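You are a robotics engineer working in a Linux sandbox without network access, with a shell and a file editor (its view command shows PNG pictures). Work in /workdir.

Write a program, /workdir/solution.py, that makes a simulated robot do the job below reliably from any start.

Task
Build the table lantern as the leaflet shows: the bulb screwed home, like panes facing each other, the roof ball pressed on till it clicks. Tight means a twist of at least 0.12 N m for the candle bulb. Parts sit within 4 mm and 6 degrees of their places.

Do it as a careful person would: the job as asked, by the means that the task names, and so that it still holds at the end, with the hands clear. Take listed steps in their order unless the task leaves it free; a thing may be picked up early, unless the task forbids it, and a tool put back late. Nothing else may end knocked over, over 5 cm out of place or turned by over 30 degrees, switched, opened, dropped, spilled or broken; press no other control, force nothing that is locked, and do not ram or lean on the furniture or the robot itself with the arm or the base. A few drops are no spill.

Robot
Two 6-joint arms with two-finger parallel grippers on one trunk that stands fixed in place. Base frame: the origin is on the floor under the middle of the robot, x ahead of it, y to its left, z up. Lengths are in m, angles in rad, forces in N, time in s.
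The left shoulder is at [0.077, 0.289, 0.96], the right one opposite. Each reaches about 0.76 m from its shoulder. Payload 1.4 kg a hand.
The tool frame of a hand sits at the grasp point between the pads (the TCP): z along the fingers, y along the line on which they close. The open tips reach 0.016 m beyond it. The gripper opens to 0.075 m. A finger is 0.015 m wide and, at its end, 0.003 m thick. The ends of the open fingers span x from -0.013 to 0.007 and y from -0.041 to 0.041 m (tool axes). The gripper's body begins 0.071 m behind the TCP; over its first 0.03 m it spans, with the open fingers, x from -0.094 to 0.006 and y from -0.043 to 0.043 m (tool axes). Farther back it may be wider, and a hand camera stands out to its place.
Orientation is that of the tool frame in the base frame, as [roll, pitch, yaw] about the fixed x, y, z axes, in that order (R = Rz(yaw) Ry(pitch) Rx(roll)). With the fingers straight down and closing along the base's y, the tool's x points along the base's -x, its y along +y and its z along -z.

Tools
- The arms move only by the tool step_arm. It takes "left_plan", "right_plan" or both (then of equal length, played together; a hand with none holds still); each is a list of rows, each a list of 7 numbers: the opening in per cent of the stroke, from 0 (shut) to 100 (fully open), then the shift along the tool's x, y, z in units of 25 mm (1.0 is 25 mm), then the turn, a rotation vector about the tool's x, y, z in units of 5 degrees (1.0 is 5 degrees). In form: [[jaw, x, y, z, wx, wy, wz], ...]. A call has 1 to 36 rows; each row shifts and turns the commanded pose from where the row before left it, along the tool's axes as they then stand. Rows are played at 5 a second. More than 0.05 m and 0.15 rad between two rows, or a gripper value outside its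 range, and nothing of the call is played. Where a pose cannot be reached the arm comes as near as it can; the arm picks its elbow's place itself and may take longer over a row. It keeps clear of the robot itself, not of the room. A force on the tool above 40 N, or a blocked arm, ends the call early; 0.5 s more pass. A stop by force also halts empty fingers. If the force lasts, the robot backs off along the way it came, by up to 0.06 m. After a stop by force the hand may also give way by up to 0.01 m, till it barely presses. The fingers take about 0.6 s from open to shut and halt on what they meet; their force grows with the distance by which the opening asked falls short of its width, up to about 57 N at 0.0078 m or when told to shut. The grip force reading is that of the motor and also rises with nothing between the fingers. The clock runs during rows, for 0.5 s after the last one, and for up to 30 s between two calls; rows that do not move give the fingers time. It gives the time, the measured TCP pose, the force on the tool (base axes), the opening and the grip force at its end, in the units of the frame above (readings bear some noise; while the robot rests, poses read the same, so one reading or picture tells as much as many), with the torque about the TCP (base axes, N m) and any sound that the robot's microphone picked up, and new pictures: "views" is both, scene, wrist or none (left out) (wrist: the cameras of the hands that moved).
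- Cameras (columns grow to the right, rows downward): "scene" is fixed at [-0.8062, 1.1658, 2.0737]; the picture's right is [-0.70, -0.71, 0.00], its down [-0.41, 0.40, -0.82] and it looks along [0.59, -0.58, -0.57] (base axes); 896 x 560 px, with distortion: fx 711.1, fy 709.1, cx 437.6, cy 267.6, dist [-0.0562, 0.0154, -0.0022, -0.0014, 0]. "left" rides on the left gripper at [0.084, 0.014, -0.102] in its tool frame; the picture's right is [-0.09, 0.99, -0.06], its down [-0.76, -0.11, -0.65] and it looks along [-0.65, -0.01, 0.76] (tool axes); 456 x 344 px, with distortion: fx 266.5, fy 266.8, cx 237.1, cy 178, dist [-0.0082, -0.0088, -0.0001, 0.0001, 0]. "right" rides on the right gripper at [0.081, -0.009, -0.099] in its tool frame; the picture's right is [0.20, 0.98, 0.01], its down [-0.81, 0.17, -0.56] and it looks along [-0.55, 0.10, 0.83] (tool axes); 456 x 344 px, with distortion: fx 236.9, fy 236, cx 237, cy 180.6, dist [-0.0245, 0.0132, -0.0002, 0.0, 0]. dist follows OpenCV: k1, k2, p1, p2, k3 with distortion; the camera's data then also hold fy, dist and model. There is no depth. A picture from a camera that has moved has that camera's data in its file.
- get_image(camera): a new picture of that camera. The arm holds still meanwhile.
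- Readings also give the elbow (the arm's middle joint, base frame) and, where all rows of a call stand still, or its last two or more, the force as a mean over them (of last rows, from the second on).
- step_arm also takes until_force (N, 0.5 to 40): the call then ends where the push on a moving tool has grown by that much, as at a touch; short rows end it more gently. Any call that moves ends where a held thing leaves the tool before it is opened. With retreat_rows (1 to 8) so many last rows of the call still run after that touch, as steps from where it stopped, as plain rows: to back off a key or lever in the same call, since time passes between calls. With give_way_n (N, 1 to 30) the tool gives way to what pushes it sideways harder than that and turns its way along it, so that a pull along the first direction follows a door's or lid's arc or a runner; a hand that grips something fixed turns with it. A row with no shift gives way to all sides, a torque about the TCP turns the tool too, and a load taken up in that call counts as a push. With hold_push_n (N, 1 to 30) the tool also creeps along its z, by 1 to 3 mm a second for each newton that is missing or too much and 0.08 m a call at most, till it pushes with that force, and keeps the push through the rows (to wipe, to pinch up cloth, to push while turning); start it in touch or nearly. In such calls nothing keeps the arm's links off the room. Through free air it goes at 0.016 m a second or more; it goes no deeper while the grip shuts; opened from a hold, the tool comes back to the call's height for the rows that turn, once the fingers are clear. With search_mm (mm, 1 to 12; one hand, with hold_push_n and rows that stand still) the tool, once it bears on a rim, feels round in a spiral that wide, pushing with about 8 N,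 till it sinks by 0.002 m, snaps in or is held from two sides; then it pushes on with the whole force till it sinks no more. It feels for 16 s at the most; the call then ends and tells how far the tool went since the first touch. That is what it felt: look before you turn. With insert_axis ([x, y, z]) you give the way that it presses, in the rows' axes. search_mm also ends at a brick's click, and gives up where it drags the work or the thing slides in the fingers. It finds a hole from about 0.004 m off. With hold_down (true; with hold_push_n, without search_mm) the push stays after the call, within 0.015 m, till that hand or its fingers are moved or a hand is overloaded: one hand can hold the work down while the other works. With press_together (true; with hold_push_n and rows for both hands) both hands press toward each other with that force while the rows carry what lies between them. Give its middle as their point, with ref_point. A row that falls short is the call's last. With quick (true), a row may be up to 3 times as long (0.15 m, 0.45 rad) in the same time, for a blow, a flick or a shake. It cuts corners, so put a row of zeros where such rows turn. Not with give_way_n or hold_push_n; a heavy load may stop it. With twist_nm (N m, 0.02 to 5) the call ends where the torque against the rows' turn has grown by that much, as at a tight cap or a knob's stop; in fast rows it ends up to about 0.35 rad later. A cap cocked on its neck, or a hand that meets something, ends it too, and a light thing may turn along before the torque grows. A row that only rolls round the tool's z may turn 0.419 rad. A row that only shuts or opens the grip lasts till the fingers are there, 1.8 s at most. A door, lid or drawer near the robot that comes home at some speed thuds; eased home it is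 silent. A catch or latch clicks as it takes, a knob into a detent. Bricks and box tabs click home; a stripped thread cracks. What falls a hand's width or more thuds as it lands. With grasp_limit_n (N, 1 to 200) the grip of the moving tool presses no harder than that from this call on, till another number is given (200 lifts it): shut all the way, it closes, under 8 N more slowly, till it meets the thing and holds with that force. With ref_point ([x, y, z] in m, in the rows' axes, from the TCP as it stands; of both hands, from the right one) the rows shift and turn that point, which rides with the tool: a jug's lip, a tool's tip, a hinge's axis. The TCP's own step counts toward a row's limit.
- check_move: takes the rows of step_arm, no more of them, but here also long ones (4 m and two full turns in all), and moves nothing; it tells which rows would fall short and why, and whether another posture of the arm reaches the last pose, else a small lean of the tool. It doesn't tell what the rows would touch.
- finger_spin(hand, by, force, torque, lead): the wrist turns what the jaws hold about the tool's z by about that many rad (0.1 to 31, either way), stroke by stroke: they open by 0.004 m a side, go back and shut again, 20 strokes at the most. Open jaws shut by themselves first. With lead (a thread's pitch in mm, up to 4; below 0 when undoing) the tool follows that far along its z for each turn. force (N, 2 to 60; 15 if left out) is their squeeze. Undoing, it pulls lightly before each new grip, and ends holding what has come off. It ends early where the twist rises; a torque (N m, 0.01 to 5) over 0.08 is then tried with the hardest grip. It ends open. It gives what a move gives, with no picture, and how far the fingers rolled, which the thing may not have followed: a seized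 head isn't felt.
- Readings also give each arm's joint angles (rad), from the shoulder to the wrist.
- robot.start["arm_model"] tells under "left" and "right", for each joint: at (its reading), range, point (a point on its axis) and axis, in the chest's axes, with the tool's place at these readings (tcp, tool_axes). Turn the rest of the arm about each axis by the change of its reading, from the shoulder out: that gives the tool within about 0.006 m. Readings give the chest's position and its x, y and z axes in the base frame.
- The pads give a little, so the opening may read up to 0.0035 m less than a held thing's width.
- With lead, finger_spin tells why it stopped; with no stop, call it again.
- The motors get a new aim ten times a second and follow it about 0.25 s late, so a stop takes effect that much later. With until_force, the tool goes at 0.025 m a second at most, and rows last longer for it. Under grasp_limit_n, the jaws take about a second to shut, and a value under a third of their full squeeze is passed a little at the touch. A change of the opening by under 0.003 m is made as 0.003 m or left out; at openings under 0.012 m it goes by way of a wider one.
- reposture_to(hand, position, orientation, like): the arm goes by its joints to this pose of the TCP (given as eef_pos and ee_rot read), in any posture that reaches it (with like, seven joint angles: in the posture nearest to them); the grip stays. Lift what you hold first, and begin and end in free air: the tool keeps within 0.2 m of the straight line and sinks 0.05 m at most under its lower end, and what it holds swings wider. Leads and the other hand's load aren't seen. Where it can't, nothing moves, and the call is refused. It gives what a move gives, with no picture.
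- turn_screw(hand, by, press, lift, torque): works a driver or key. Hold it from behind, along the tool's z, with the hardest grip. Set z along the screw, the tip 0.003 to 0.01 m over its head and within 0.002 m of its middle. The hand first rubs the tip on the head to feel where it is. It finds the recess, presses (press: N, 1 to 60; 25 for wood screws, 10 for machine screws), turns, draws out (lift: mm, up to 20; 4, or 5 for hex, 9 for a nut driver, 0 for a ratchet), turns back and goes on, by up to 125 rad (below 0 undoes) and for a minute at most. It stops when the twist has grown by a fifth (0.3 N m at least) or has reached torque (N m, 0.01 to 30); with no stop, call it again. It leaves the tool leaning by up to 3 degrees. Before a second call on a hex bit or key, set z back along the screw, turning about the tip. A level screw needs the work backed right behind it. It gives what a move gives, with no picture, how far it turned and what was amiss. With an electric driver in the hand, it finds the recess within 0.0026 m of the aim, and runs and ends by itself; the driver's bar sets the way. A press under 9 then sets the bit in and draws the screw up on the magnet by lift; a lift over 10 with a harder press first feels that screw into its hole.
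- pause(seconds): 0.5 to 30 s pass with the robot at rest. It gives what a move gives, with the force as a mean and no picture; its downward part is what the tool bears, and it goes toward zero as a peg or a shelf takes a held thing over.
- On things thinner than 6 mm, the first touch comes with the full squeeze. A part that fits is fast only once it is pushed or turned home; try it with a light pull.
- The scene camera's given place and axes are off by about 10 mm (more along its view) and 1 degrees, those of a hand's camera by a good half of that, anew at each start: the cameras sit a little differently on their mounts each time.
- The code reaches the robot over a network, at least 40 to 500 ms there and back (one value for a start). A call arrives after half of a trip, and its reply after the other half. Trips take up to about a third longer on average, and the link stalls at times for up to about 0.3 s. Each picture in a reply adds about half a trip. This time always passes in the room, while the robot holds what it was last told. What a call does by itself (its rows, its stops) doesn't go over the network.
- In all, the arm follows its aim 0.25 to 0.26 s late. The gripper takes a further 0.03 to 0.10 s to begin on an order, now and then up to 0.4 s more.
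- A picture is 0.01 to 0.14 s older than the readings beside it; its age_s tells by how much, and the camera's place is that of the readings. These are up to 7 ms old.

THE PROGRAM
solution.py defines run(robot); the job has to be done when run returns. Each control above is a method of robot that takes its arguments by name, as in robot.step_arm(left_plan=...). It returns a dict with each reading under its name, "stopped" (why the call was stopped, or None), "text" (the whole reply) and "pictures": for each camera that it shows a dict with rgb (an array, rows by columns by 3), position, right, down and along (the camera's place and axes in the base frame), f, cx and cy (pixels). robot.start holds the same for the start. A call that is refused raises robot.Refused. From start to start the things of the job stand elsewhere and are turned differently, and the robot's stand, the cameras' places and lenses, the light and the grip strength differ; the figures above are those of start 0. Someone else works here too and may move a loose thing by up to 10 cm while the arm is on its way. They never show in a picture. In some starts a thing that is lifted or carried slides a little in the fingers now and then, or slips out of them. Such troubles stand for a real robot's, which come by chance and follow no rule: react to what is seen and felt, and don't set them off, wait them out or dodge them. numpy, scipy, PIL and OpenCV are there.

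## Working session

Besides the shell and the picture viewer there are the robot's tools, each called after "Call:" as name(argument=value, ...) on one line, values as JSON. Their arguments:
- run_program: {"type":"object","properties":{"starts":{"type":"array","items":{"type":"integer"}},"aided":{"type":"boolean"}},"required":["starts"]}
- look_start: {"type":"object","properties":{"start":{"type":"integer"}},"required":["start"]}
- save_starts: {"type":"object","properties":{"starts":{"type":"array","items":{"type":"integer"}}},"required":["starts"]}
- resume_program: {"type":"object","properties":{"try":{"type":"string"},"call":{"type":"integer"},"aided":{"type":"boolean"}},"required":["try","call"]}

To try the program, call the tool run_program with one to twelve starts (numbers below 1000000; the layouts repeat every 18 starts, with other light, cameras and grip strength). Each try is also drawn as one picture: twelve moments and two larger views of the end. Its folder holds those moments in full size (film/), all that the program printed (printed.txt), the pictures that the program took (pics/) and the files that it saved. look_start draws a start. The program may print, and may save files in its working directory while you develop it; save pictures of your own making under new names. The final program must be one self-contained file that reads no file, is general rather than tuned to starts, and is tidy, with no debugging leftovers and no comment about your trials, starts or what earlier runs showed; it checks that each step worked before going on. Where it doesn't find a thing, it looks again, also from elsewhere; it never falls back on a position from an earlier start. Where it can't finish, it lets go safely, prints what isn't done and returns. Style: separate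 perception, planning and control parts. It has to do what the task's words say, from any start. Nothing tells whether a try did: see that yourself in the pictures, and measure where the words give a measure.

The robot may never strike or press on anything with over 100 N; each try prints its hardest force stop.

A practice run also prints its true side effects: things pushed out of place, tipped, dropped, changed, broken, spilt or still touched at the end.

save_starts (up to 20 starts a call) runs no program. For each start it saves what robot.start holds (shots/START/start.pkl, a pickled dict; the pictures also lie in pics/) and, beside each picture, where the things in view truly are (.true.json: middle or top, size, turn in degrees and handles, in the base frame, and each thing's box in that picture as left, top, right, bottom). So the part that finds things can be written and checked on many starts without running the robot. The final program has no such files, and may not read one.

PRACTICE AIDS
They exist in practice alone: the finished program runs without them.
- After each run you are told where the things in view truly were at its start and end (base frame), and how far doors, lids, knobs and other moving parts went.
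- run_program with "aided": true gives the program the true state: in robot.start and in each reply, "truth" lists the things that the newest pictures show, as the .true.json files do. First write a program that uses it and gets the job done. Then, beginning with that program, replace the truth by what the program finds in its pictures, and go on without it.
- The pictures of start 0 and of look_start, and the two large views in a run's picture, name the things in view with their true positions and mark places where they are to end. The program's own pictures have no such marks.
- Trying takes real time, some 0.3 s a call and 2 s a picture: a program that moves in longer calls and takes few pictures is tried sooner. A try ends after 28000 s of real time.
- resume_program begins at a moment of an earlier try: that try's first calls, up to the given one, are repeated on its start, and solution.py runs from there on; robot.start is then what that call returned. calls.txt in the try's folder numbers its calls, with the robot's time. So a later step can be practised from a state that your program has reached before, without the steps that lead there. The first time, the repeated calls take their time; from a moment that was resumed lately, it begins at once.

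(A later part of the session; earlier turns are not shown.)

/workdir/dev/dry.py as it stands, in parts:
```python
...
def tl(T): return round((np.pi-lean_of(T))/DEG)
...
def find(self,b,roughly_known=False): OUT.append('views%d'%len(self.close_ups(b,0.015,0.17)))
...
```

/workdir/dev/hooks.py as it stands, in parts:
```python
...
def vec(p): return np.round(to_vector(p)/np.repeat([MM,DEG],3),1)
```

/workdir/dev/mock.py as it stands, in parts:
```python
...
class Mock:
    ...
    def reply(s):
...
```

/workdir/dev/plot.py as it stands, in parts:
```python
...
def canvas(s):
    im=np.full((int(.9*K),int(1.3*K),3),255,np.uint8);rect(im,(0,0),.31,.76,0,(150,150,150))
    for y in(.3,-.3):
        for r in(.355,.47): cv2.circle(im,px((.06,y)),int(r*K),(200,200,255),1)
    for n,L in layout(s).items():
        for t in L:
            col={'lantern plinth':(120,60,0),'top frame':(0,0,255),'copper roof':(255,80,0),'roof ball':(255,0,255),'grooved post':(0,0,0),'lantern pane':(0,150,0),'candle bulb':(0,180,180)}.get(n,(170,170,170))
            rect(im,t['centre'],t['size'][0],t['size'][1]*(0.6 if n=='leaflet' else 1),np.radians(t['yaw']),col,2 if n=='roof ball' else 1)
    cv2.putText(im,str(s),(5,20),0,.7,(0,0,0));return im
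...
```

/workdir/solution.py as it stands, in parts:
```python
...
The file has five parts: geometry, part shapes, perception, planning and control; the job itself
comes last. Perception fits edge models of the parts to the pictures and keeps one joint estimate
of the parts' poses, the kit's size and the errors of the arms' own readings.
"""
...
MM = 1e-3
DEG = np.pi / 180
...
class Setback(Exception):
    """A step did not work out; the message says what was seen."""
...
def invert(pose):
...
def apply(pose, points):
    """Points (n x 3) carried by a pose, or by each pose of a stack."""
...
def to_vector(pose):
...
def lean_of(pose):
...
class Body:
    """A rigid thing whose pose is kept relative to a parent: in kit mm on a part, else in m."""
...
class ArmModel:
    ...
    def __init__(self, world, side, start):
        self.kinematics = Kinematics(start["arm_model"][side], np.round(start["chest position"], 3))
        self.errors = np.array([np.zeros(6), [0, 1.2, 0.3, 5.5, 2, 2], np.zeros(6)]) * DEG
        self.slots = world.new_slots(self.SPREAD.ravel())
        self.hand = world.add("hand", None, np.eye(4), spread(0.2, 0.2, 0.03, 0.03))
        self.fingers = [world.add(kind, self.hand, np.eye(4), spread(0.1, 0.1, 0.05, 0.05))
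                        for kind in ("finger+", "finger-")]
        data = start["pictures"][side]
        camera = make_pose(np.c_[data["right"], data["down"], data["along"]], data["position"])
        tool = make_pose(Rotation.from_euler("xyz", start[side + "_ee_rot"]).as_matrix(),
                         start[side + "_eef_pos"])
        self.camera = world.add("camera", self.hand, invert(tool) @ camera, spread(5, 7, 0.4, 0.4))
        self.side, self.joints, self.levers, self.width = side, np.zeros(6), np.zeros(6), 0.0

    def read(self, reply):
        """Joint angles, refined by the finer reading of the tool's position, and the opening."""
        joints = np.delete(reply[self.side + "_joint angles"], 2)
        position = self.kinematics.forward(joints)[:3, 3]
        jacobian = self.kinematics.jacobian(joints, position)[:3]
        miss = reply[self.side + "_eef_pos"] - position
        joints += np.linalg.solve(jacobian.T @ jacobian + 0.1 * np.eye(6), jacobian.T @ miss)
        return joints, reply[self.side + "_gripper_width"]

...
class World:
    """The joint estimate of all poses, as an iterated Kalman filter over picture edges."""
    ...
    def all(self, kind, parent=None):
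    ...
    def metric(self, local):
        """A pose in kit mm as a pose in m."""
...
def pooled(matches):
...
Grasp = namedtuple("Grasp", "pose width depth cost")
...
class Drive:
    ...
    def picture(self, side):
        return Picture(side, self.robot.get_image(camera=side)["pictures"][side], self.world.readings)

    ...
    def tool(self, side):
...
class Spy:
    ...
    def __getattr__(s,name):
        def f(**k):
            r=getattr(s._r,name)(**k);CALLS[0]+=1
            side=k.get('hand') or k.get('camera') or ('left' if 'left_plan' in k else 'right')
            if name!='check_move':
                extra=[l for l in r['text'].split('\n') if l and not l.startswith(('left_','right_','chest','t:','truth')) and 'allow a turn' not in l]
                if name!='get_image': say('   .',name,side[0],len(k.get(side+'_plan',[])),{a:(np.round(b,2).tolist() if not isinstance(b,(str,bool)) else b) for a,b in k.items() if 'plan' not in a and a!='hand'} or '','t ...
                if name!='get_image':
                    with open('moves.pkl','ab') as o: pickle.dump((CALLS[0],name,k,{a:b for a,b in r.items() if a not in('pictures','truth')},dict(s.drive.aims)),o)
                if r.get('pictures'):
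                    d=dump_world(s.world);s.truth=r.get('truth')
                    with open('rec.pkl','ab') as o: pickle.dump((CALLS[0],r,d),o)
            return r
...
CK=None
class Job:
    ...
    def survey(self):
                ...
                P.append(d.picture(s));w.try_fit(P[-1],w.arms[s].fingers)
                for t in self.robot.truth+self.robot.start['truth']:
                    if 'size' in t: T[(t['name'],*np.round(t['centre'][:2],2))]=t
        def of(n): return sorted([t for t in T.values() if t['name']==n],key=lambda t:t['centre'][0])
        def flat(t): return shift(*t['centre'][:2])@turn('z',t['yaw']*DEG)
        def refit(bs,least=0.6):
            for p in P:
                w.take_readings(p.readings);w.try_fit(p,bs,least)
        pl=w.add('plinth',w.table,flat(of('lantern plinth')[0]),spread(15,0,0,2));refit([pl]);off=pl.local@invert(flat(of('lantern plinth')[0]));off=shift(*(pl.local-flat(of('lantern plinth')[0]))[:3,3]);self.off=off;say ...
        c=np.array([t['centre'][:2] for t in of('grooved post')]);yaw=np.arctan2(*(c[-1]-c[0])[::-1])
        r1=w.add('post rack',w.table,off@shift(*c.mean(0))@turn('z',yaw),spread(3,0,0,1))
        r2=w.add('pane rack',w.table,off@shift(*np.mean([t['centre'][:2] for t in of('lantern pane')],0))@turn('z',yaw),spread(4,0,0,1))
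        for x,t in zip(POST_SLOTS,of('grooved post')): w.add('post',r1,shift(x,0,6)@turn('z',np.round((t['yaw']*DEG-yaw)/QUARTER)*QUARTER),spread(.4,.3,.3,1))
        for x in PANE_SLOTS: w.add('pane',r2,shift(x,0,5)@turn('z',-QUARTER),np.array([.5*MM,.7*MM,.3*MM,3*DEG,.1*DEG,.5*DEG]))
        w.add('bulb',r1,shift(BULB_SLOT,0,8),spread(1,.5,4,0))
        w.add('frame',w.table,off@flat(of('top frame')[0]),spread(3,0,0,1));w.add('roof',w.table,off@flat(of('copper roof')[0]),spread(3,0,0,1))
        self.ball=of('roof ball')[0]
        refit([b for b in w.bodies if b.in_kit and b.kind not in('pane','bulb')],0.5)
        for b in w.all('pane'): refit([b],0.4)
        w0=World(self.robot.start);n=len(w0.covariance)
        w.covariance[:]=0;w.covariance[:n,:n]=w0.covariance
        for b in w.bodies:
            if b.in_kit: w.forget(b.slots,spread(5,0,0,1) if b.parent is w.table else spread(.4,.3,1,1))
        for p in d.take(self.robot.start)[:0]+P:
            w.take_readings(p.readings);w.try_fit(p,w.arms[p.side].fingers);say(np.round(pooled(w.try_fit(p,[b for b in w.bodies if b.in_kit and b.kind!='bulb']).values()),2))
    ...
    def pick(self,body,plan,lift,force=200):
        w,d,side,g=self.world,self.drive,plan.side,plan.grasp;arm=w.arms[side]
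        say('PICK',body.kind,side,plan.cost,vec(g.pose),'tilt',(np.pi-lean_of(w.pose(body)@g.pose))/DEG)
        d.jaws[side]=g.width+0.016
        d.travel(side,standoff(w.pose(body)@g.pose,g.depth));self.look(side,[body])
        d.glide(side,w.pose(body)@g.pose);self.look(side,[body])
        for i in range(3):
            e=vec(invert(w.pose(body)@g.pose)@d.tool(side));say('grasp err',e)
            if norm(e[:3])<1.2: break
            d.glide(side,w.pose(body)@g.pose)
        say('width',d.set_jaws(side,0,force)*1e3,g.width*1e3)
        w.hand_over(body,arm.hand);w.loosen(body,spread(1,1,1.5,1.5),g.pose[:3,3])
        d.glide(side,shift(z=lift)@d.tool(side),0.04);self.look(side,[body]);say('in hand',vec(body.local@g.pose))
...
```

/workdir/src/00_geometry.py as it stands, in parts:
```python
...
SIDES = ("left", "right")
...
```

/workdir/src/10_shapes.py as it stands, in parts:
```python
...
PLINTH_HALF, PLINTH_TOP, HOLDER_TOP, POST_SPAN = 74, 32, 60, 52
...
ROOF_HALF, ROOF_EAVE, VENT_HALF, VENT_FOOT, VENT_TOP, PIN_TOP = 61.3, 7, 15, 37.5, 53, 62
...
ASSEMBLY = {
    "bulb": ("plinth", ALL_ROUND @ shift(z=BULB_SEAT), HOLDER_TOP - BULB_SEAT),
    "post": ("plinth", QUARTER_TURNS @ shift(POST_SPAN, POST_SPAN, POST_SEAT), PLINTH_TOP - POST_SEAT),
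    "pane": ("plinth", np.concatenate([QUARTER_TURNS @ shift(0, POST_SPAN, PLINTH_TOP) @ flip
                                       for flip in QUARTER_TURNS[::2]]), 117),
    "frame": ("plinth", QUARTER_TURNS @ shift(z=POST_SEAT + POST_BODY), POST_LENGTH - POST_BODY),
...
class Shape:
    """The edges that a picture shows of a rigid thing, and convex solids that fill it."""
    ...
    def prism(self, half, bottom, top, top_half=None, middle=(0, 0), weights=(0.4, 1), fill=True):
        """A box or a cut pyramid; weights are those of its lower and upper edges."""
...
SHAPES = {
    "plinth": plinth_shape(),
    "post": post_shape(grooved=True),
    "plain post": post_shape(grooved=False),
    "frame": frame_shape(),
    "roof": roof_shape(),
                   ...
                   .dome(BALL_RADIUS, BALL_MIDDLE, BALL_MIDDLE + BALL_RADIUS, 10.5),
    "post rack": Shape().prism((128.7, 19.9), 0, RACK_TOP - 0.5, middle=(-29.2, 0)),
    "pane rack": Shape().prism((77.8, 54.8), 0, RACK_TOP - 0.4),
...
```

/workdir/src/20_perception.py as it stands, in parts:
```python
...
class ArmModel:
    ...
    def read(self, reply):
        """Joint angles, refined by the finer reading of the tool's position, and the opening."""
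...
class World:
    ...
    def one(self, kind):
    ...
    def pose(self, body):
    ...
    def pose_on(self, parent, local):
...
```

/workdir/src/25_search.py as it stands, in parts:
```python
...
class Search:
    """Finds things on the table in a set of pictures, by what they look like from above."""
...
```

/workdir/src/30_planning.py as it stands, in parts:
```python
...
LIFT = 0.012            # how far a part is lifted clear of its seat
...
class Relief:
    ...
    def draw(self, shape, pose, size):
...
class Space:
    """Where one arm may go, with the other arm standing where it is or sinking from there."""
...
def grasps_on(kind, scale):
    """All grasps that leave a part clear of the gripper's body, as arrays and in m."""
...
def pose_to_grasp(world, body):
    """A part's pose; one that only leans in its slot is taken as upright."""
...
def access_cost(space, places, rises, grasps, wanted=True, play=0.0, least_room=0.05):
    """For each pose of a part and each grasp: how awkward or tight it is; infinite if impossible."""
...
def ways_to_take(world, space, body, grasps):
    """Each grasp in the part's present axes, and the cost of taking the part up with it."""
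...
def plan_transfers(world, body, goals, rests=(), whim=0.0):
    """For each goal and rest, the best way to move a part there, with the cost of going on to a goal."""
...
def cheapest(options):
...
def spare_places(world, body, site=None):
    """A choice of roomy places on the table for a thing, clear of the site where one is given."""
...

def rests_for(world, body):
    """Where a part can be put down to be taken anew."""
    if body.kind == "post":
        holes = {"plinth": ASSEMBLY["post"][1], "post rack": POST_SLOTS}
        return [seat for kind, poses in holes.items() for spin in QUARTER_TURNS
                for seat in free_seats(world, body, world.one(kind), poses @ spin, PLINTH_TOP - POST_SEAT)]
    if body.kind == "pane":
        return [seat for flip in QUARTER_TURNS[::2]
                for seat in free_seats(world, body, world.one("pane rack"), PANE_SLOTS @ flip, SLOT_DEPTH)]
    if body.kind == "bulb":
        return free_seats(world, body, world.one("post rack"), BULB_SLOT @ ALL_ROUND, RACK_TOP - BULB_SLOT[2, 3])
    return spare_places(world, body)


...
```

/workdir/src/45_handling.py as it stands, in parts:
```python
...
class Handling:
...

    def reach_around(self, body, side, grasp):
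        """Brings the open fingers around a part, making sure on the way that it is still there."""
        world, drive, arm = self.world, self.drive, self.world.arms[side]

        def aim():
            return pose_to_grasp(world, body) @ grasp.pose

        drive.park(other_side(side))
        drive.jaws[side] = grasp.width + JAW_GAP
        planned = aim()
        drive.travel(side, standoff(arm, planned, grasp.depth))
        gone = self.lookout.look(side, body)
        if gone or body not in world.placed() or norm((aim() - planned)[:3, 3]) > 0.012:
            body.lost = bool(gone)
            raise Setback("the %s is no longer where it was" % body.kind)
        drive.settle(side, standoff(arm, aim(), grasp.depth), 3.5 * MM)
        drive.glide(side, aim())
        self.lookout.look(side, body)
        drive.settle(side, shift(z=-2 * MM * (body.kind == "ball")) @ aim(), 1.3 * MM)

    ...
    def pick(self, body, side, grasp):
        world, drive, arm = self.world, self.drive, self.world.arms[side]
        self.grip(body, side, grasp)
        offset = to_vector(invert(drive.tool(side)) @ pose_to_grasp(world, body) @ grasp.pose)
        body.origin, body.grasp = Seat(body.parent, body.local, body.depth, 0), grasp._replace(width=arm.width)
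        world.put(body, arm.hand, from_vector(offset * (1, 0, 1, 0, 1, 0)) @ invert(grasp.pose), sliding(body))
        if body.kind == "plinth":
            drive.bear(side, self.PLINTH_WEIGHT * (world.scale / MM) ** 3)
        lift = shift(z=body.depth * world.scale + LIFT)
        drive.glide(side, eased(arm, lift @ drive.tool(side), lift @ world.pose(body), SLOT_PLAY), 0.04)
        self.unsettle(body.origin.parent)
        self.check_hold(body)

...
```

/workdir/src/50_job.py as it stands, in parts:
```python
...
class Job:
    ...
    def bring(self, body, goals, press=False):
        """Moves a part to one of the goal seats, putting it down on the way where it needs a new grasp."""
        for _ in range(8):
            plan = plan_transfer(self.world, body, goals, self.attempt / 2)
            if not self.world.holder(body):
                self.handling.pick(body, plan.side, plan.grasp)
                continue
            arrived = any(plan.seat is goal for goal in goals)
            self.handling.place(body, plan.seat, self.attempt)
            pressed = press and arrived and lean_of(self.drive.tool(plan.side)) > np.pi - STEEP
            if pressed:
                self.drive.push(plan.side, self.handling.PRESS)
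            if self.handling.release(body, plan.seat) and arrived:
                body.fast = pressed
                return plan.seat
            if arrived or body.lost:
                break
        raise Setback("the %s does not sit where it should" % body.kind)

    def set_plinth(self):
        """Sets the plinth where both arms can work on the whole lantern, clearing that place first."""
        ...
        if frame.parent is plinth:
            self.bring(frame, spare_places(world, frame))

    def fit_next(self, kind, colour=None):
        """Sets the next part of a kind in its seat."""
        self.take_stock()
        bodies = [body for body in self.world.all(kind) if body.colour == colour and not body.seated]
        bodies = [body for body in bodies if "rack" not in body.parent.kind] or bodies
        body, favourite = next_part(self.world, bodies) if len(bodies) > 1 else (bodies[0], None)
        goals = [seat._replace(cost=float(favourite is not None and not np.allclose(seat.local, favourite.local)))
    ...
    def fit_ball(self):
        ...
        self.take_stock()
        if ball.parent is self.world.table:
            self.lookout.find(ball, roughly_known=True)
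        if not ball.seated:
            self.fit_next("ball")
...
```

```bash
cd /workdir/dev; cat > t16.py <<'E'
import sys;sys.argv=['x','8']
exec(open('dry.py').read())
w=job.world;b=w.one('ball');print(vec(b.local),w.pose(b)[:3,2])
g=grasps_on('ball',round(w.scale,6))
for ig in ([b],[b,w.one('plinth')]):
    sp=Space(w,'right',ig,alone=True);ways=ways_to_take(w,sp,b,g);ok=np.isfinite(ways.cost);print(ok.sum(),[tl(T) for T in w.pose(b)@ways.pose[ok]],ways.width[ok])
print(len(rests_for(w,b)))
E
python t16.py | tail -4
```

```text
0 [] []
72 [30, 35, 40, 30, 35, 40, 30, 35, 40, 30, 35, 40, 30, 35, 40, 30, 35, 40, 30, 35, 40, 30, 35, 40, 30, 35, 40, 30, 35, 40, 30, 35, 40, 30, 35, 40, 30, 35, 40, 30, 35, 40, 30, 35, 40, 30, 35, 40, 30, 35, 40, 30, 35, 40, 30, 35, 40, 30, 35, 25, 30, 35, 40, 30, 35, 40, 30, 35, 40, 30, 35, 40] [0.03 0.03 0.03 0.03 0.03 0.03 0.03 0.03 0.03 0.03 0.03 0.03 0.03 0.03 0.03 0.03 0.03 0.03 0.03 0.03 0.03 0.03 0.03 0.03 0.03 0.03 0.03 0.03 0.03 0.03 0.03 0.03 0.03 0.03 0.03 0.03 0.03
 0.03 0.03 0.03 0.03 0.03 0.03 0.03 0.03 0.03 0.03 0.03 0.03 0.03 0.03 0.03 0.03 0.03 0.03 0.03 0.03 0.03 0.03 0.03 0.03 0.03 0.03 0.03 0.03 0.03 0.03 0.03 0.03 0.03 0.03 0.03]
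72
```

```bash
cd /workdir && python - <<'E'
p='src/30_planning.py';s=open(p).read()
s=s.replace('''def rests_for(world, body):''','''def stays_in_reach(world, ball, poses):
    """At which of these poses on the table a hand can still take the ball once the lantern stands."""
    costs = []
    for side in SIDES:
        space = Space(world, side, [body for body in world.bodies if body.kind in ASSEMBLY], alone=True)
        space.relief.draw(SHAPES["lantern"], world.pose(world.one("plinth")), world.scale)
        costs.append(access_cost(space, world.pose_on(world.table, np.reshape(poses, (-1, 4, 4))),
                                 np.full(len(poses), LIFT), grasps_on(ball.kind, round(world.scale, 6))))
    return np.min(costs, axis=(0, 2)) < 2.6


def rests_for(world, body):''')
open(p,'w').write(s)
p='src/10_shapes.py';s=open(p).read()
s=s.replace('''    "post rack": Shape()''','''    "lantern": Shape().prism(PLINTH_HALF, 0, 170).prism(PLINTH_HALF, 170, 220, VENT_HALF),
    "post rack": Shape()''')
open(p,'w').write(s)
p='src/50_job.py';s=open(p).read()
s=s.replace('''            self.bring(frame, spare_places(world, frame))
''','''            self.bring(frame, spare_places(world, frame))
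        ball = world.one("ball")
        if not stays_in_reach(world, ball, [ball.local])[0]:
            seats = spare_places(world, ball)
            seats = list(itertools.compress(seats, stays_in_reach(world, ball, [seat.local for seat in seats])))
            if np.isfinite(cheapest(plan_transfers(world, ball, seats)).cost):
                self.bring(ball, seats)
''').replace('''        for _ in range(8):
            plan =''','''        for _ in range(8):
            if body.kind == "ball" and body.parent is self.world.table:
                self.lookout.find(body, roughly_known=True)
            plan =''').replace('''        if ball.parent is self.world.table:
            self.lookout.find(ball, roughly_known=True)
''','')
open(p,'w').write(s)
E
cd dev; timeout 570 python dry.py 8
```

```text
The lantern is built.
8 32s sim 1316 calls 423 frR30>pl plR0>ta frR35>ta views3 baR30>ta buR10(26)>pl poR7(32)>pl poR7(29)>pl poR7(32)>pl poR7(29)>pl paR15(26)>pl paR30(26)>pl paR30(29)>pl paR37(26)>pl frR10(26)>pl roR15(23)>pl views3 baR31(26)>ro baR0
```

```bash
cd /workdir && df -h . | tail -1; du -sh runs; ls runs/024_start0/pics | head -4; ls runs/025_start0/pics | head -8; cp dev/hooks.py dev/hooks_old.py; cat > dev/hooks.py <<'E'


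# ---- DEV HOOKS
import pickle,time,base64,zlib,traceback,json
np.set_printoptions(precision=2,suppress=True,linewidth=190)
REC=[];CALLS=[0];T00=time.time()
def say(*a):
    with open('log.txt','a') as f: print('[%d]'%CALLS[0],*a,file=f)
def dump_world(w):
    B=w.bodies
    def one(k,v):
        if v is None: return v
        if k=='parent': return B.index(v)
        if k=='origin': return (B.index(v[0]),)+tuple(v[1:])
        if k=='grasp': return tuple(v)
        if k=='shape': return [n for n in SHAPES if SHAPES[n] is v][0]
        return v.copy() if isinstance(v,np.ndarray) else v
    return dict(scale=w.scale,cov=w.covariance.copy(),ground=w.ground,readings=w.readings,
        bodies=[{k:one(k,v) for k,v in b.__dict__.items()} for b in B],
        arms={s:dict(errors=a.errors.copy(),joints=a.joints,levers=a.levers,width=a.width) for s,a in w.arms.items()})
def load_world(start,d):
    w=World(start);n=len(w.bodies)
    w.bodies+=[Body(b['kind'],None,None,None) for b in d['bodies'][n:]]
    for b,e in zip(w.bodies,d['bodies']):
        b.__dict__.update(e);b.parent=None if e['parent'] is None else w.bodies[e['parent']];b.shape=SHAPES[e.get('shape',b.kind)]
        if b.origin: b.origin=Seat(w.bodies[b.origin[0]],*b.origin[1:])
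        if b.grasp: b.grasp=Grasp(*b.grasp)
    w.scale,w.covariance,w.ground,w.readings,w.cache=d['scale'],d['cov'].astype(float),d['ground'],d['readings'],{}
    for s,a in w.arms.items(): a.__dict__.update({k:np.copy(v) if k!='width' else v for k,v in d['arms'][s].items()})
    return w
def slim(start,truth=False):
    s={k:v for k,v in start.items() if k!='pictures' and (truth or k!='truth')}
    s['pictures']={c:{k:v for k,v in p.items() if k!='rgb'} for c,p in start['pictures'].items()};return s
class Spy:
    def __init__(s,robot): s._r=robot;s.start=robot.start;s.Refused=robot.Refused;s.world=None;s.truth=None
    def __getattr__(s,name):
        def f(**k):
            try: r=getattr(s._r,name)(**k)
            except s.Refused as e: say('REFUSED',e);raise
            CALLS[0]+=1
            side=k.get('hand') or k.get('camera') or ('left' if 'left_plan' in k else 'right')
            if name not in('check_move','get_image'):
                extra=[l for l in r['text'].split('\n') if l and not l.startswith(('left_','right_','chest','t:','truth')) and 'allow a turn' not in l]
                say('   .',side[0],len(k.get(side+'_plan',[])),{a:(np.round(b,2).tolist() if not isinstance(b,(str,bool)) else b) for a,b in k.items() if 'plan' not in a and a!='hand'} or '','t%.0f'%r['t'],np.round(np.array(r[side+'_eef_pos'])*1e3,1),r[side+'_ft_force'],r[side+'_wrist_torque'],'w%.1f'%(r[side+'_gripper_width']*1e3),r[side+'_grip_force'],*['!!'+e for e in extra])
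                with open('moves.pkl','ab') as o: pickle.dump((CALLS[0],name,k,{a:b for a,b in r.items() if a not in('pictures','truth')},dict(s.drive.aims)),o)
            if r.get('pictures'):
                d=dump_world(s.world);d['cov']=d['cov'].astype(np.float32);s.truth=r.get('truth')
                with open('rec.pkl','ab') as o: pickle.dump((CALLS[0],slim(r,True),d),o)
            return r
        return f
def vec(p): return np.round(to_vector(p)/np.repeat([MM,DEG],3),1)
def tl(T): return round((np.pi-lean_of(T))/DEG)
E
cat > dev/spy.py <<'E'
NAMES={'plinth':'lantern plinth','post':'grooved post','pane':'lantern pane','frame':'top frame','roof':'copper roof','ball':'roof ball','bulb':'candle bulb'}
def after(cls,name,note,before=None):
    old=getattr(cls,name)
    def new(self,*a,**k):
        if before: before(self,*a,**k)
        r=old(self,*a,**k)
        if note: note(self,r,*a,**k)
        return r
    setattr(cls,name,new)
def truth_of(robot,w,b):
    T=[t for t in robot.truth or [] if t['name']==NAMES.get(b.kind) and 'centre' in t]
    c=apply(w.pose(b),[(np.concatenate(b.shape.corners).max(0)+np.concatenate(b.shape.corners).min(0))/2*w.scale])[0]
    if not T: return ''
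    t=min(T,key=lambda t:norm(t['centre']-c));return 'TRUTH %s est-true %s yaw %s tilt %s'%(t['centre'],np.round((c-t['centre'])*1e3),t.get('yaw'),t.get('tilt'))
_observe=observe
def observe(w,p,focus=()):
    old={b:b.local for b in focus};m=_observe(w,p,focus)
    say('look',p.side[0],'scen %.2f/%d'%pooled([v for b,v in m.items() if b not in focus]),*['%s %.2f/%d d%s'%(b.kind,*m[b],vec(w.metric(invert(old[b])@b.local) if b.parent.in_kit else invert(old[b])@b.local)) for b in focus],*['LOST:'+b.kind for b in w.bodies if b.lost and len(w.ground)]);return m
_choose=Search.choose
def choose(self,body,poses,*a,**k):
    self.notes=[];r=_choose(self,body,poses,*a,**k)
    if 'rack' not in body.parent.kind or body.origin: say('choose',body.kind,*self.notes,'->',round(r,1),vec(self.world.pose(body)))
    return r
Search.choose=choose
after(Search,'fit',lambda s,r,*a,**k:s.__dict__.setdefault('notes',[]).append('%.2f'%r[0]))
after(Handling,'reach_around',lambda s,r,b,side,g,*a:say('grasp err',vec(invert(pose_to_grasp(s.world,b)@g.pose)@s.drive.tool(side)),truth_of(s.drive.robot,s.world,b)),
      lambda s,b,side,g,*a:say('REACH',b.kind,side,'cost %.1f'%g.cost,vec(g.pose),'tilt',tl(s.world.pose(b)@g.pose),'w %.1f'%(g.width*1e3)))
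after(Handling,'check_hold',lambda s,r,b,*a:say('in hand',vec(b.local@b.grasp.pose)))
after(Handling,'place',lambda s,r,b,seat,*a:say('lowered',vec(invert(s.world.pose_on(*seat[:2]))@s.world.pose(b))),lambda s,b,seat,*a:say('PLACE',b.kind,'on',seat.parent.kind,vec(s.world.pose_on(*seat[:2]))))
after(Handling,'thread',lambda s,r,b,at,*a:say('threaded',vec(invert(at(0))@s.world.pose(b))))
after(Handling,'sits',lambda s,r,b,seat,*a:say('SITS',b.kind,r,vec(invert(s.world.pose_on(*seat[:2]))@s.world.pose(b)),truth_of(s.drive.robot,s.world,b)))
after(Lookout,'survey',lambda s,r:say('scale %.3f'%(s.world.scale*1e3),*[a.errors[0]/DEG for a in s.world.arms.values()],[p.colour for p in s.world.all('pane')]))
_sb=Setback.__init__
def sb(self,*a): say('SETBACK',*a);_sb(self,*a)
Setback.__init__=sb
def checkpoint(job,name,step):
    d=job.drive;names=[n for n,_ in Job.steps(job)]+[name];i=names.index(name)
    pickle.dump(dict(call=CALLS[0],t=d.reply['t'],step=i,start=job.first,world=dump_world(job.world),drive={k:v for k,v in d.__dict__.items() if k not in('robot','world','reply')}),open('ck%d.pkl'%i,'wb'));say('STEP',i,name,'cpu %.0f'%time.process_time())
after(Job,'persist',None,checkpoint)
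def run(robot):
    spy=Spy(robot);c=None
    if CK and robot.start['t']>0:
        c=min([pickle.loads(zlib.decompress(base64.b64decode(k))) for k in CK],key=lambda c:abs(c['t']-robot.start['t']));spy.start=c['start'];CALLS[0]=c['call']
    job=Job(spy);job.first=slim(spy.start)
    steps=list(job.steps())
    if c:
        job.world.__dict__.update(load_world(c['start'],c['world']).__dict__);job.drive.__dict__.update(c['drive']);job.drive.reply=robot.start
    job.steps=lambda:steps[c['step'] if c else 0:LAST]
    spy.world=job.world;spy.drive=job.drive
    with open('rec.pkl','wb') as o: pickle.dump((CALLS[0],job.first,dump_world(job.world)),o)
    try: job.run()
    except Exception: say(traceback.format_exc());print('CRASH')
E
cat > dev/build.py <<'E'
"""python dev/build.py            -> final solution.py
   python dev/build.py dev [last=N] [ck.pkl ...] -> with logging hooks"""
import sys,glob,base64,zlib,pickle
s=''.join(open(f).read() for f in sorted(glob.glob('/workdir/src/*.py')))
if len(sys.argv)>1:
    ck=[];last=None;extra=''
    for a in sys.argv[2:]:
        if a.startswith('last='): last=int(a[5:]);continue
        if a.endswith('.py'): extra+=open(a).read();continue
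        b=open(a,'rb').read();ck.append(base64.b64encode(zlib.compress(b)).decode());print(a,'resume at call',pickle.loads(b)['call'])
    s+=open('/workdir/dev/hooks.py').read()+'\nCK=%r\nLAST=%r\n'%(ck,last)+open('/workdir/dev/spy.py').read()+extra
compile(s,'solution.py','exec');open('/workdir/solution.py','w').write(s);print(len(s.splitlines()),'lines')
E
python dev/build.py dev last=4
```

```text
/dev/vda        252G  2.4G   79G   3% /
848M	runs
494_left.json
494_left.png
498_right.json
498_right.png
000_left.json
000_left.png
000_right.json
000_right.png
000_scene.json
000_scene.png
004_left.json
004_left.png
2377 lines
```

Call:
run_program(starts=[1,2,9,13], aided=true)

```text
start 1: the program ran to its end; ended at 1175 s after 368 calls; force stops 0; side effects: none; picture: runs/027_start1/film.png
truly, at the start (base frame, m): lantern plinth middle [0.52, -0.116, 0.767], turned -148.0 degrees; grooved post middle [0.343, 0.103, 0.817], turned -97.0 degrees; grooved post middle [0.391, 0.097, 0.817], turned -7.0 degrees; grooved post middle [0.44, 0.091, 0.817], turned 173.0 degrees; grooved post middle [0.488, 0.084, 0.817], turned -97.0 degrees; lantern pane middle [0.369, -0.279, 0.801], turned -97.0 degrees; lantern pane middle [0.412, -0.284, 0.801], turned -97.0 degrees; lantern pane middle [0.454, -0.289, 0.801], turned -97.0 degrees; lantern pane middle [0.497, -0.295, 0.801], turned -97.0 degrees; top frame middle [0.297, -0.044, 0.743], turned -98.0 degrees; copper roof middle [0.279, -0.253, 0.768], turned -103.0 degrees; candle bulb middle [0.279, 0.111, 0.789], turned 83.0 degrees; roof ball middle [0.428, 0.198, 0.746], turned 178.0 degrees; black neck sleeve middle [0.396, -0.49, 0.743], turned -100.0 degrees; leaflet middle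 [0.764, -0.154, 0.869], turned -100.0 degrees
truly, at the end (base frame, m): lantern plinth middle [0.313, -0.048, 0.767], turned -179.0 degrees; grooved post middle [0.343, 0.103, 0.817], turned -97.0 degrees; grooved post middle [0.391, 0.097, 0.817], turned -7.0 degrees; grooved post middle [0.44, 0.091, 0.817], turned 173.0 degrees; grooved post middle [0.488, 0.084, 0.817], turned -97.0 degrees; lantern pane middle [0.369, -0.279, 0.801], turned -97.0 degrees; lantern pane middle [0.412, -0.284, 0.801], turned -97.0 degrees; lantern pane middle [0.454, -0.289, 0.801], turned -97.0 degrees; lantern pane middle [0.497, -0.295, 0.801], turned -97.0 degrees; top frame middle [0.307, -0.028, 0.775], turned 105.0 degrees; copper roof middle [0.279, -0.253, 0.768], turned -103.0 degrees; candle bulb middle [0.279, 0.111, 0.789], turned 83.0 degrees; roof ball middle [0.428, 0.198, 0.746], turned 178.0 degrees; black neck sleeve middle [0.396, -0.49, 0.743], turned -100.0 degrees; glazed ball middle [0.42, -0.554, 0.758], turned -121.0 degrees; brass foot cup middle [0.33, -0.611, 0.743], turned -59.0 degrees
truly, parts that move: white spares box right lid wing turns from 90 (shut) to 0 (open) degrees: 0 at the start, 0 to 0 on the way, 0 at the end
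setting the plinth within reach: the plinth does not sit where it should
setting the plinth within reach: the plinth was not found
setting the plinth within reach: the plinth was not found
setting the plinth within reach: the plinth was not found
setting the plinth within reach: the plinth was not found
setting the plinth within reach: the plinth was not found
setting the plinth within reach: the plinth was not found
Not done: setting the plinth within reach, screwing the bulb home, post 1

start 2: the program ran to its end; ended at 998 s after 310 calls; force stops 0; side effects: none; picture: runs/027_start2/film.png
truly, at the start (base frame, m): lantern plinth middle [0.577, -0.071, 0.763], turned -132.0 degrees; grooved post middle [0.429, 0.093, 0.812], turned -97.0 degrees; grooved post middle [0.477, 0.087, 0.812], turned -7.0 degrees; grooved post middle [0.524, 0.081, 0.812], turned 173.0 degrees; grooved post middle [0.572, 0.075, 0.812], turned -97.0 degrees; lantern pane middle [0.575, -0.303, 0.796], turned -97.0 degrees; lantern pane middle [0.498, -0.294, 0.796], turned -97.0 degrees; lantern pane middle [0.539, -0.299, 0.796], turned -97.0 degrees; lantern pane middle [0.45, -0.288, 0.796], turned -97.0 degrees; top frame middle [0.363, -0.071, 0.739], turned -93.0 degrees; copper roof middle [0.359, -0.271, 0.764], turned -101.0 degrees; candle bulb middle [0.367, 0.101, 0.785], turned 83.0 degrees; roof ball middle [0.487, 0.206, 0.743], turned -121.0 degrees; black neck sleeve middle [0.542, -0.439, 0.74], turned -139.0 degrees
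truly, at the end (base frame, m): lantern plinth middle [0.577, -0.071, 0.763], turned -132.0 degrees; grooved post middle [0.429, 0.093, 0.812], turned -97.0 degrees; grooved post middle [0.477, 0.087, 0.812], turned -7.0 degrees; grooved post middle [0.524, 0.081, 0.812], turned 173.0 degrees; grooved post middle [0.572, 0.075, 0.812], turned -97.0 degrees; lantern pane middle [0.575, -0.303, 0.796], turned -97.0 degrees; lantern pane middle [0.498, -0.294, 0.796], turned -97.0 degrees; lantern pane middle [0.539, -0.299, 0.796], turned -97.0 degrees; lantern pane middle [0.45, -0.288, 0.796], turned -97.0 degrees; top frame middle [0.363, -0.071, 0.739], turned -93.0 degrees; copper roof middle [0.359, -0.271, 0.764], turned -101.0 degrees; candle bulb middle [0.367, 0.101, 0.785], turned 83.0 degrees; roof ball middle [0.487, 0.206, 0.743], turned -121.0 degrees; glazed ball middle [0.468, -0.505, 0.756], turned -125.0 degrees; black neck sleeve middle [0.542, -0.439, 0.74], turned -139.0 degrees; brass foot cup middle [0.424, -0.619, 0.738], turned -129.0 degrees
finding the kit: not all of the kit was found
finding the kit: not all of the kit was found
finding the kit: not all of the kit was found
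finding the kit: not all of the kit was found
finding the kit: not all of the kit was found
finding the kit: not all of the kit was found
finding the kit: not all of the kit was found
Not done: finding the kit, setting the plinth within reach, screwing the bulb home, post 1

start 9: the program ran to its end; ended at 876 s after 320 calls; force stops 0; side effects: none; picture: runs/027_start9/film.png
truly, at the start (base frame, m): lantern plinth middle [0.577, -0.008, 0.767], turned -122.0 degrees; grooved post middle [0.548, 0.227, 0.819], turned -137.0 degrees; grooved post middle [0.583, 0.19, 0.819], turned -47.0 degrees; grooved post middle [0.618, 0.153, 0.819], turned 133.0 degrees; grooved post middle [0.653, 0.116, 0.819], turned -137.0 degrees; lantern pane middle [0.322, -0.079, 0.802], turned -137.0 degrees; lantern pane middle [0.383, -0.144, 0.802], turned -137.0 degrees; lantern pane middle [0.352, -0.111, 0.802], turned -137.0 degrees; lantern pane middle [0.414, -0.176, 0.802], turned -137.0 degrees; top frame middle [0.46, 0.161, 0.742], turned -132.0 degrees; copper roof middle [0.249, -0.008, 0.768], turned -143.0 degrees; candle bulb middle [0.502, 0.276, 0.79], turned 43.0 degrees; roof ball middle [0.49, -0.154, 0.745], turned -129.0 degrees; black neck sleeve middle [0.254, -0.283, 0.742], turned -145.0 degrees; glazed ball middle [0.202, -0.32, 0.758], turned -161.0 degrees; linen shade middle [0.349, -0.425, 0.78], turned 176.0 degrees
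truly, at the end (base frame, m): lantern plinth middle [0.402, 0.091, 0.767], turned -83.0 degrees; grooved post middle [0.354, 0.03, 0.827], turned -173.0 degrees; grooved post middle [0.583, 0.19, 0.819], turned -47.0 degrees; grooved post middle [0.618, 0.153, 0.819], turned 133.0 degrees; grooved post middle [0.653, 0.116, 0.819], turned -137.0 degrees; lantern pane middle [0.322, -0.079, 0.802], turned -137.0 degrees; lantern pane middle [0.383, -0.144, 0.802], turned -137.0 degrees; lantern pane middle [0.352, -0.111, 0.802], turned -137.0 degrees; lantern pane middle [0.414, -0.176, 0.802], turned -137.0 degrees; top frame middle [0.592, -0.008, 0.742], turned 150.0 degrees; copper roof middle [0.243, -0.01, 0.768], turned -143.0 degrees; candle bulb middle [0.402, 0.091, 0.826], turned -71.0 degrees; roof ball middle [0.49, -0.154, 0.745], turned -129.0 degrees; linen shade middle [0.349, -0.425, 0.78], turned 176.0 degrees; brass-footed lampholder middle [0.199, -0.409, 0.755], turned -9.0 degrees; glazed ball middle [0.202, -0.32, 0.758], turned -161.0 degrees
setting the plinth within reach: the plinth does not sit where it should
setting the plinth within reach: the plinth does not sit where it should
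setting the plinth within reach: the frame does not sit where it should
screwing the bulb home: the bulb does not go in
screwing the bulb home: the bulb does not go all the way down
The lantern is built.

start 13: the program ran to its end; ended at 1013 s after 309 calls; force stops 0; side effects: none; picture: runs/027_start13/film.png
truly, at the start (base frame, m): lantern plinth middle [0.498, -0.049, 0.773], turned -102.0 degrees; grooved post middle [0.357, 0.095, 0.825], turned -99.0 degrees; grooved post middle [0.408, 0.087, 0.825], turned -9.0 degrees; grooved post middle [0.458, 0.079, 0.825], turned 171.0 degrees; grooved post middle [0.508, 0.07, 0.825], turned -99.0 degrees; lantern pane middle [0.364, -0.286, 0.808], turned -99.0 degrees; lantern pane middle [0.458, -0.301, 0.808], turned -99.0 degrees; lantern pane middle [0.414, -0.294, 0.808], turned -99.0 degrees; lantern pane middle [0.496, -0.307, 0.808], turned -99.0 degrees; top frame middle [0.311, -0.076, 0.748], turned -102.0 degrees; copper roof middle [0.278, -0.247, 0.774], turned -109.0 degrees; candle bulb middle [0.292, 0.105, 0.797], turned 81.0 degrees; roof ball middle [0.52, -0.206, 0.752], turned -38.0 degrees; black neck sleeve middle [0.459, -0.445, 0.749], turned -110.0 degrees; glazed ball middle [0.35, -0.55, 0.765], turned -118.0 degrees; brass-footed lampholder middle [0.447, -0.594, 0.762], turned 104.0 degrees
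truly, at the end (base frame, m): lantern plinth middle [0.498, -0.049, 0.773], turned -102.0 degrees; grooved post middle [0.357, 0.095, 0.825], turned -99.0 degrees; grooved post middle [0.408, 0.087, 0.825], turned -9.0 degrees; grooved post middle [0.458, 0.079, 0.825], turned 171.0 degrees; grooved post middle [0.508, 0.07, 0.825], turned -99.0 degrees; lantern pane middle [0.364, -0.286, 0.808], turned -99.0 degrees; lantern pane middle [0.458, -0.301, 0.808], turned -99.0 degrees; lantern pane middle [0.414, -0.294, 0.808], turned -99.0 degrees; lantern pane middle [0.496, -0.307, 0.808], turned -99.0 degrees; top frame middle [0.311, -0.076, 0.748], turned -102.0 degrees; copper roof middle [0.278, -0.247, 0.774], turned -109.0 degrees; candle bulb middle [0.292, 0.105, 0.797], turned 81.0 degrees; roof ball middle [0.52, -0.206, 0.752], turned -38.0 degrees; glazed ball middle [0.35, -0.55, 0.765], turned -118.0 degrees; black neck sleeve middle [0.459, -0.445, 0.749], turned -110.0 degrees; brass-footed lampholder middle [0.447, -0.594, 0.762], turned 104.0 degrees
truly, parts that move: white spares box right lid wing turns from 90 (shut) to 0 (open) degrees: 0 at the start, 0 to 0 on the way, 0 at the end
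finding the kit: not all of the kit was found
finding the kit: not all of the kit was found
finding the kit: not all of the kit was found
finding the kit: not all of the kit was found
finding the kit: not all of the kit was found
finding the kit: not all of the kit was found
finding the kit: not all of the kit was found
Not done: finding the kit, setting the plinth within reach, screwing the bulb home, post 1
```

```bash
cd /workdir && ls -la . src dev runs | head -120 && wc -l src/*
```

```text
.:
total 156
drwxr-xr-x  8 agent agent   4096 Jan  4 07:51 .
drwxr-xr-x 22 root  root    4096 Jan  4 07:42 ..
drwxr-xr-x  3 agent agent   4096 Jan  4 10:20 dev
drwxr-xr-x  2 agent agent   4096 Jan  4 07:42 pics
drwxr-xr-x 48 agent agent   4096 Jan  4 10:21 runs
drwxr-xr-x 20 agent agent   4096 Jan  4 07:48 shots
-rw-r--r--  1 agent agent 120258 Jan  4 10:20 solution.py
drwxr-xr-x  2 agent agent   4096 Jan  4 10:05 src
drwxr-xr-x  3 agent agent   4096 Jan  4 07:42 start0

dev:
total 7312
drwxr-xr-x 3 agent agent    4096 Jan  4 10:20 .
drwxr-xr-x 8 agent agent    4096 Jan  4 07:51 ..
-rw-r--r-- 1 agent agent 1053050 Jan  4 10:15 a.png
-rw-r--r-- 1 agent agent   39220 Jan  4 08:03 b.png
-rw-r--r-- 1 agent agent    1579 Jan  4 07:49 base0.py
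-rw-r--r-- 1 agent agent     794 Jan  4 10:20 build.py
-rw-r--r-- 1 agent agent     625 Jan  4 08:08 clut.py
-rw-r--r-- 1 agent agent    3580 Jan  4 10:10 dry.py
-rw-r--r-- 1 agent agent     941 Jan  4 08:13 e1.py
-rw-r--r-- 1 agent agent    2390 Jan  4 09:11 e10.py
-rw-r--r-- 1 agent agent     965 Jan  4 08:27 e2.py
-rw-r--r-- 1 agent agent     936 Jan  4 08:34 e3.py
-rw-r--r-- 1 agent agent     435 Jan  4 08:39 e4.py
-rw-r--r-- 1 agent agent    1097 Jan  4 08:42 e5.py
-rw-r--r-- 1 agent agent    1222 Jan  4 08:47 e6.py
-rw-r--r-- 1 agent agent    1349 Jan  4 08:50 e7.py
-rw-r--r-- 1 agent agent    1212 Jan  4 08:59 e8.py
-rw-r--r-- 1 agent agent    1721 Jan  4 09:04 e9.py
-rw-r--r-- 1 agent agent   20484 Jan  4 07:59 err.pkl
-rw-r--r-- 1 agent agent    2219 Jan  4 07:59 err.py
-rw-r--r-- 1 agent agent    1454 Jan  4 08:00 err2.py
-rw-r--r-- 1 agent agent    1542 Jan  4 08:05 fing.py
-rw-r--r-- 1 agent agent    1074 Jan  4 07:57 fit1.py
-rw-r--r-- 1 agent agent    2809 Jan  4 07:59 fit2.py
-rw-r--r-- 1 agent agent    1393 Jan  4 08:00 fr.py
-rw-r--r-- 1 agent agent     842 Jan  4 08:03 fr2.py
-rw-r--r-- 1 agent agent    3271 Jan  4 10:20 hooks.py
-rw-r--r-- 1 agent agent    3467 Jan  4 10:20 hooks_old.py
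-rw-r--r-- 1 agent agent    8360 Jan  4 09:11 job0.py
-rw-r--r-- 1 agent agent    1385 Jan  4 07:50 k.py
-rw-r--r-- 1 agent agent    3959 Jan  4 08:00 kin0.py
-rw-r--r-- 1 agent agent     489 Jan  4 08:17 kp.py
-rw-r--r-- 1 agent agent    1449 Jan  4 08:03 lay.py
-rw-r--r-- 1 agent agent  220049 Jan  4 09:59 lay18.png
-rw-r--r-- 1 agent agent     920 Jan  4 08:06 lib.py
-rwxr-xr-x 1 agent agent      88 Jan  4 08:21 log.sh
-rw-r--r-- 1 agent agent 2900028 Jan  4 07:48 m0.png
-rw-r--r-- 1 agent agent 2967519 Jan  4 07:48 m1.png
-rw-r--r-- 1 agent agent    1646 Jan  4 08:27 mock.py
-rw-r--r-- 1 agent agent     840 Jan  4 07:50 mont.py
-rw-r--r-- 1 agent agent     635 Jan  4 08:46 mv.py
-rw-r--r-- 1 agent agent     460 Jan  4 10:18 o1.txt
-rw-r--r-- 1 agent agent     254 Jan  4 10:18 o2.txt
-rw-r--r-- 1 agent agent    1133 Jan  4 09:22 plot.py
-rw-r--r-- 1 agent agent    2165 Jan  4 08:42 prof.py
-rw-r--r-- 1 agent agent     539 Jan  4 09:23 s1.py
-rw-r--r-- 1 agent agent    1120 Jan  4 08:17 show.py
-rw-r--r-- 1 agent agent    3831 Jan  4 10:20 spy.py
-rw-r--r-- 1 agent agent     771 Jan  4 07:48 summ.py
-rw-r--r-- 1 agent agent     916 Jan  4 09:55 sv.py
-rw-r--r-- 1 agent agent     985 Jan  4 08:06 t1.py
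-rw-r--r-- 1 agent agent     861 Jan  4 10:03 t10.py
-rw-r--r-- 1 agent agent    1225 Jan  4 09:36 t11.py
-rw-r--r-- 1 agent agent     994 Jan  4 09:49 t12.py
-rw-r--r-- 1 agent agent     480 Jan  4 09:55 t13.py
-rw-r--r-- 1 agent agent    1875 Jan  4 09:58 t14.py
-rw-r--r-- 1 agent agent     345 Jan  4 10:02 t15.py
-rw-r--r-- 1 agent agent     387 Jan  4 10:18 t16.py
-rw-r--r-- 1 agent agent     955 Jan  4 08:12 t2.py
-rw-r--r-- 1 agent agent     943 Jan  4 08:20 t3.py
-rw-r--r-- 1 agent agent     538 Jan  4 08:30 t4.py
-rw-r--r-- 1 agent agent     471 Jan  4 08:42 t5.py
-rw-r--r-- 1 agent agent     415 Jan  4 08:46 t6.py
-rw-r--r-- 1 agent agent     519 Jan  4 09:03 t7.py
-rw-r--r-- 1 agent agent     238 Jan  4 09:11 t8.py
-rw-r--r-- 1 agent agent    1202 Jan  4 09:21 t9.py
-rw-r--r-- 1 agent agent   10566 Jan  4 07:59 vis0.py
drwxr-xr-x 2 agent agent    4096 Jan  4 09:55 worlds

runs:
total 192
drwxr-xr-x 48 agent agent 4096 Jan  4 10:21 .
drwxr-xr-x  8 agent agent 4096 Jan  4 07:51 ..
drwxr-xr-x  3 agent agent 4096 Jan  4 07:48 002_start7
drwxr-xr-x  4 agent agent 4096 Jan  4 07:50 003_start3
drwxr-xr-x  4 agent agent 4096 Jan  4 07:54 004_start10
drwxr-xr-x  4 agent agent 4096 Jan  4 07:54 004_start3
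drwxr-xr-x  4 agent agent 4096 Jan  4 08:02 005_start15
drwxr-xr-x  4 agent agent 4096 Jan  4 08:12 006_start0
drwxr-xr-x  4 agent agent 4096 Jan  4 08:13 007_start0
drwxr-xr-x  4 agent agent 4096 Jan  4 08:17 008_start0
drwxr-xr-x  4 agent agent 4096 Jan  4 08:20 009_start0
drwxr-xr-x  4 agent agent 4096 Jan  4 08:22 010_start0
drwxr-xr-x  4 agent agent 4096 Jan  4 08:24 011_start0
drwxr-xr-x  3 agent agent 4096 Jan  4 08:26 012_start0
drwxr-xr-x  4 agent agent 4096 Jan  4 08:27 013_start0
drwxr-xr-x  4 agent agent 4096 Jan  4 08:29 014_start0
drwxr-xr-x  4 agent agent 4096 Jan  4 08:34 015_start0
drwxr-xr-x  4 agent agent 4096 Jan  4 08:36 016_start0
drwxr-xr-x  4 agent agent 4096 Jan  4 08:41 017_start0
drwxr-xr-x  4 agent agent 4096 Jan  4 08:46 018_start0
drwxr-xr-x  4 agent agent 4096 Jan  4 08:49 019_start0
drwxr-xr-x  4 agent agent 4096 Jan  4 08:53 020_start0
drwxr-xr-x  4 agent agent 4096 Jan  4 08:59 021_start0
drwxr-xr-x  4 agent agent 4096 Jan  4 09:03 022_start0
drwxr-xr-x  4 agent agent 4096 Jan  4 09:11 023_start0
drwxr-xr-x  4 agent agent 4096 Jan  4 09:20 024_start0
drwxr-xr-x  4 agent agent 4096 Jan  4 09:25 025_start0
drwxr-xr-x  4 agent agent 4096 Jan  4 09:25 025_start1
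drwxr-xr-x  4 agent agent 4096 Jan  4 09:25 025_start10
drwxr-xr-x  4 agent agent 4096 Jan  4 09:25 025_start11
drwxr-xr-x  4 agent agent 4096 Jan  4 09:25 025_start2
drwxr-xr-x  4 agent agent 4096 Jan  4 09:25 025_start3
drwxr-xr-x  4 agent agent 4096 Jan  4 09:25 025_start4
drwxr-xr-x  4 agent agent 4096 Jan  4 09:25 025_start5
   191 src/00_geometry.py
   237 src/10_shapes.py
   434 src/20_perception.py
   313 src/25_search.py
   499 src/30_planning.py
   134 src/40_control.py
   316 src/45_handling.py
   146 src/50_job.py
  2270 total
```

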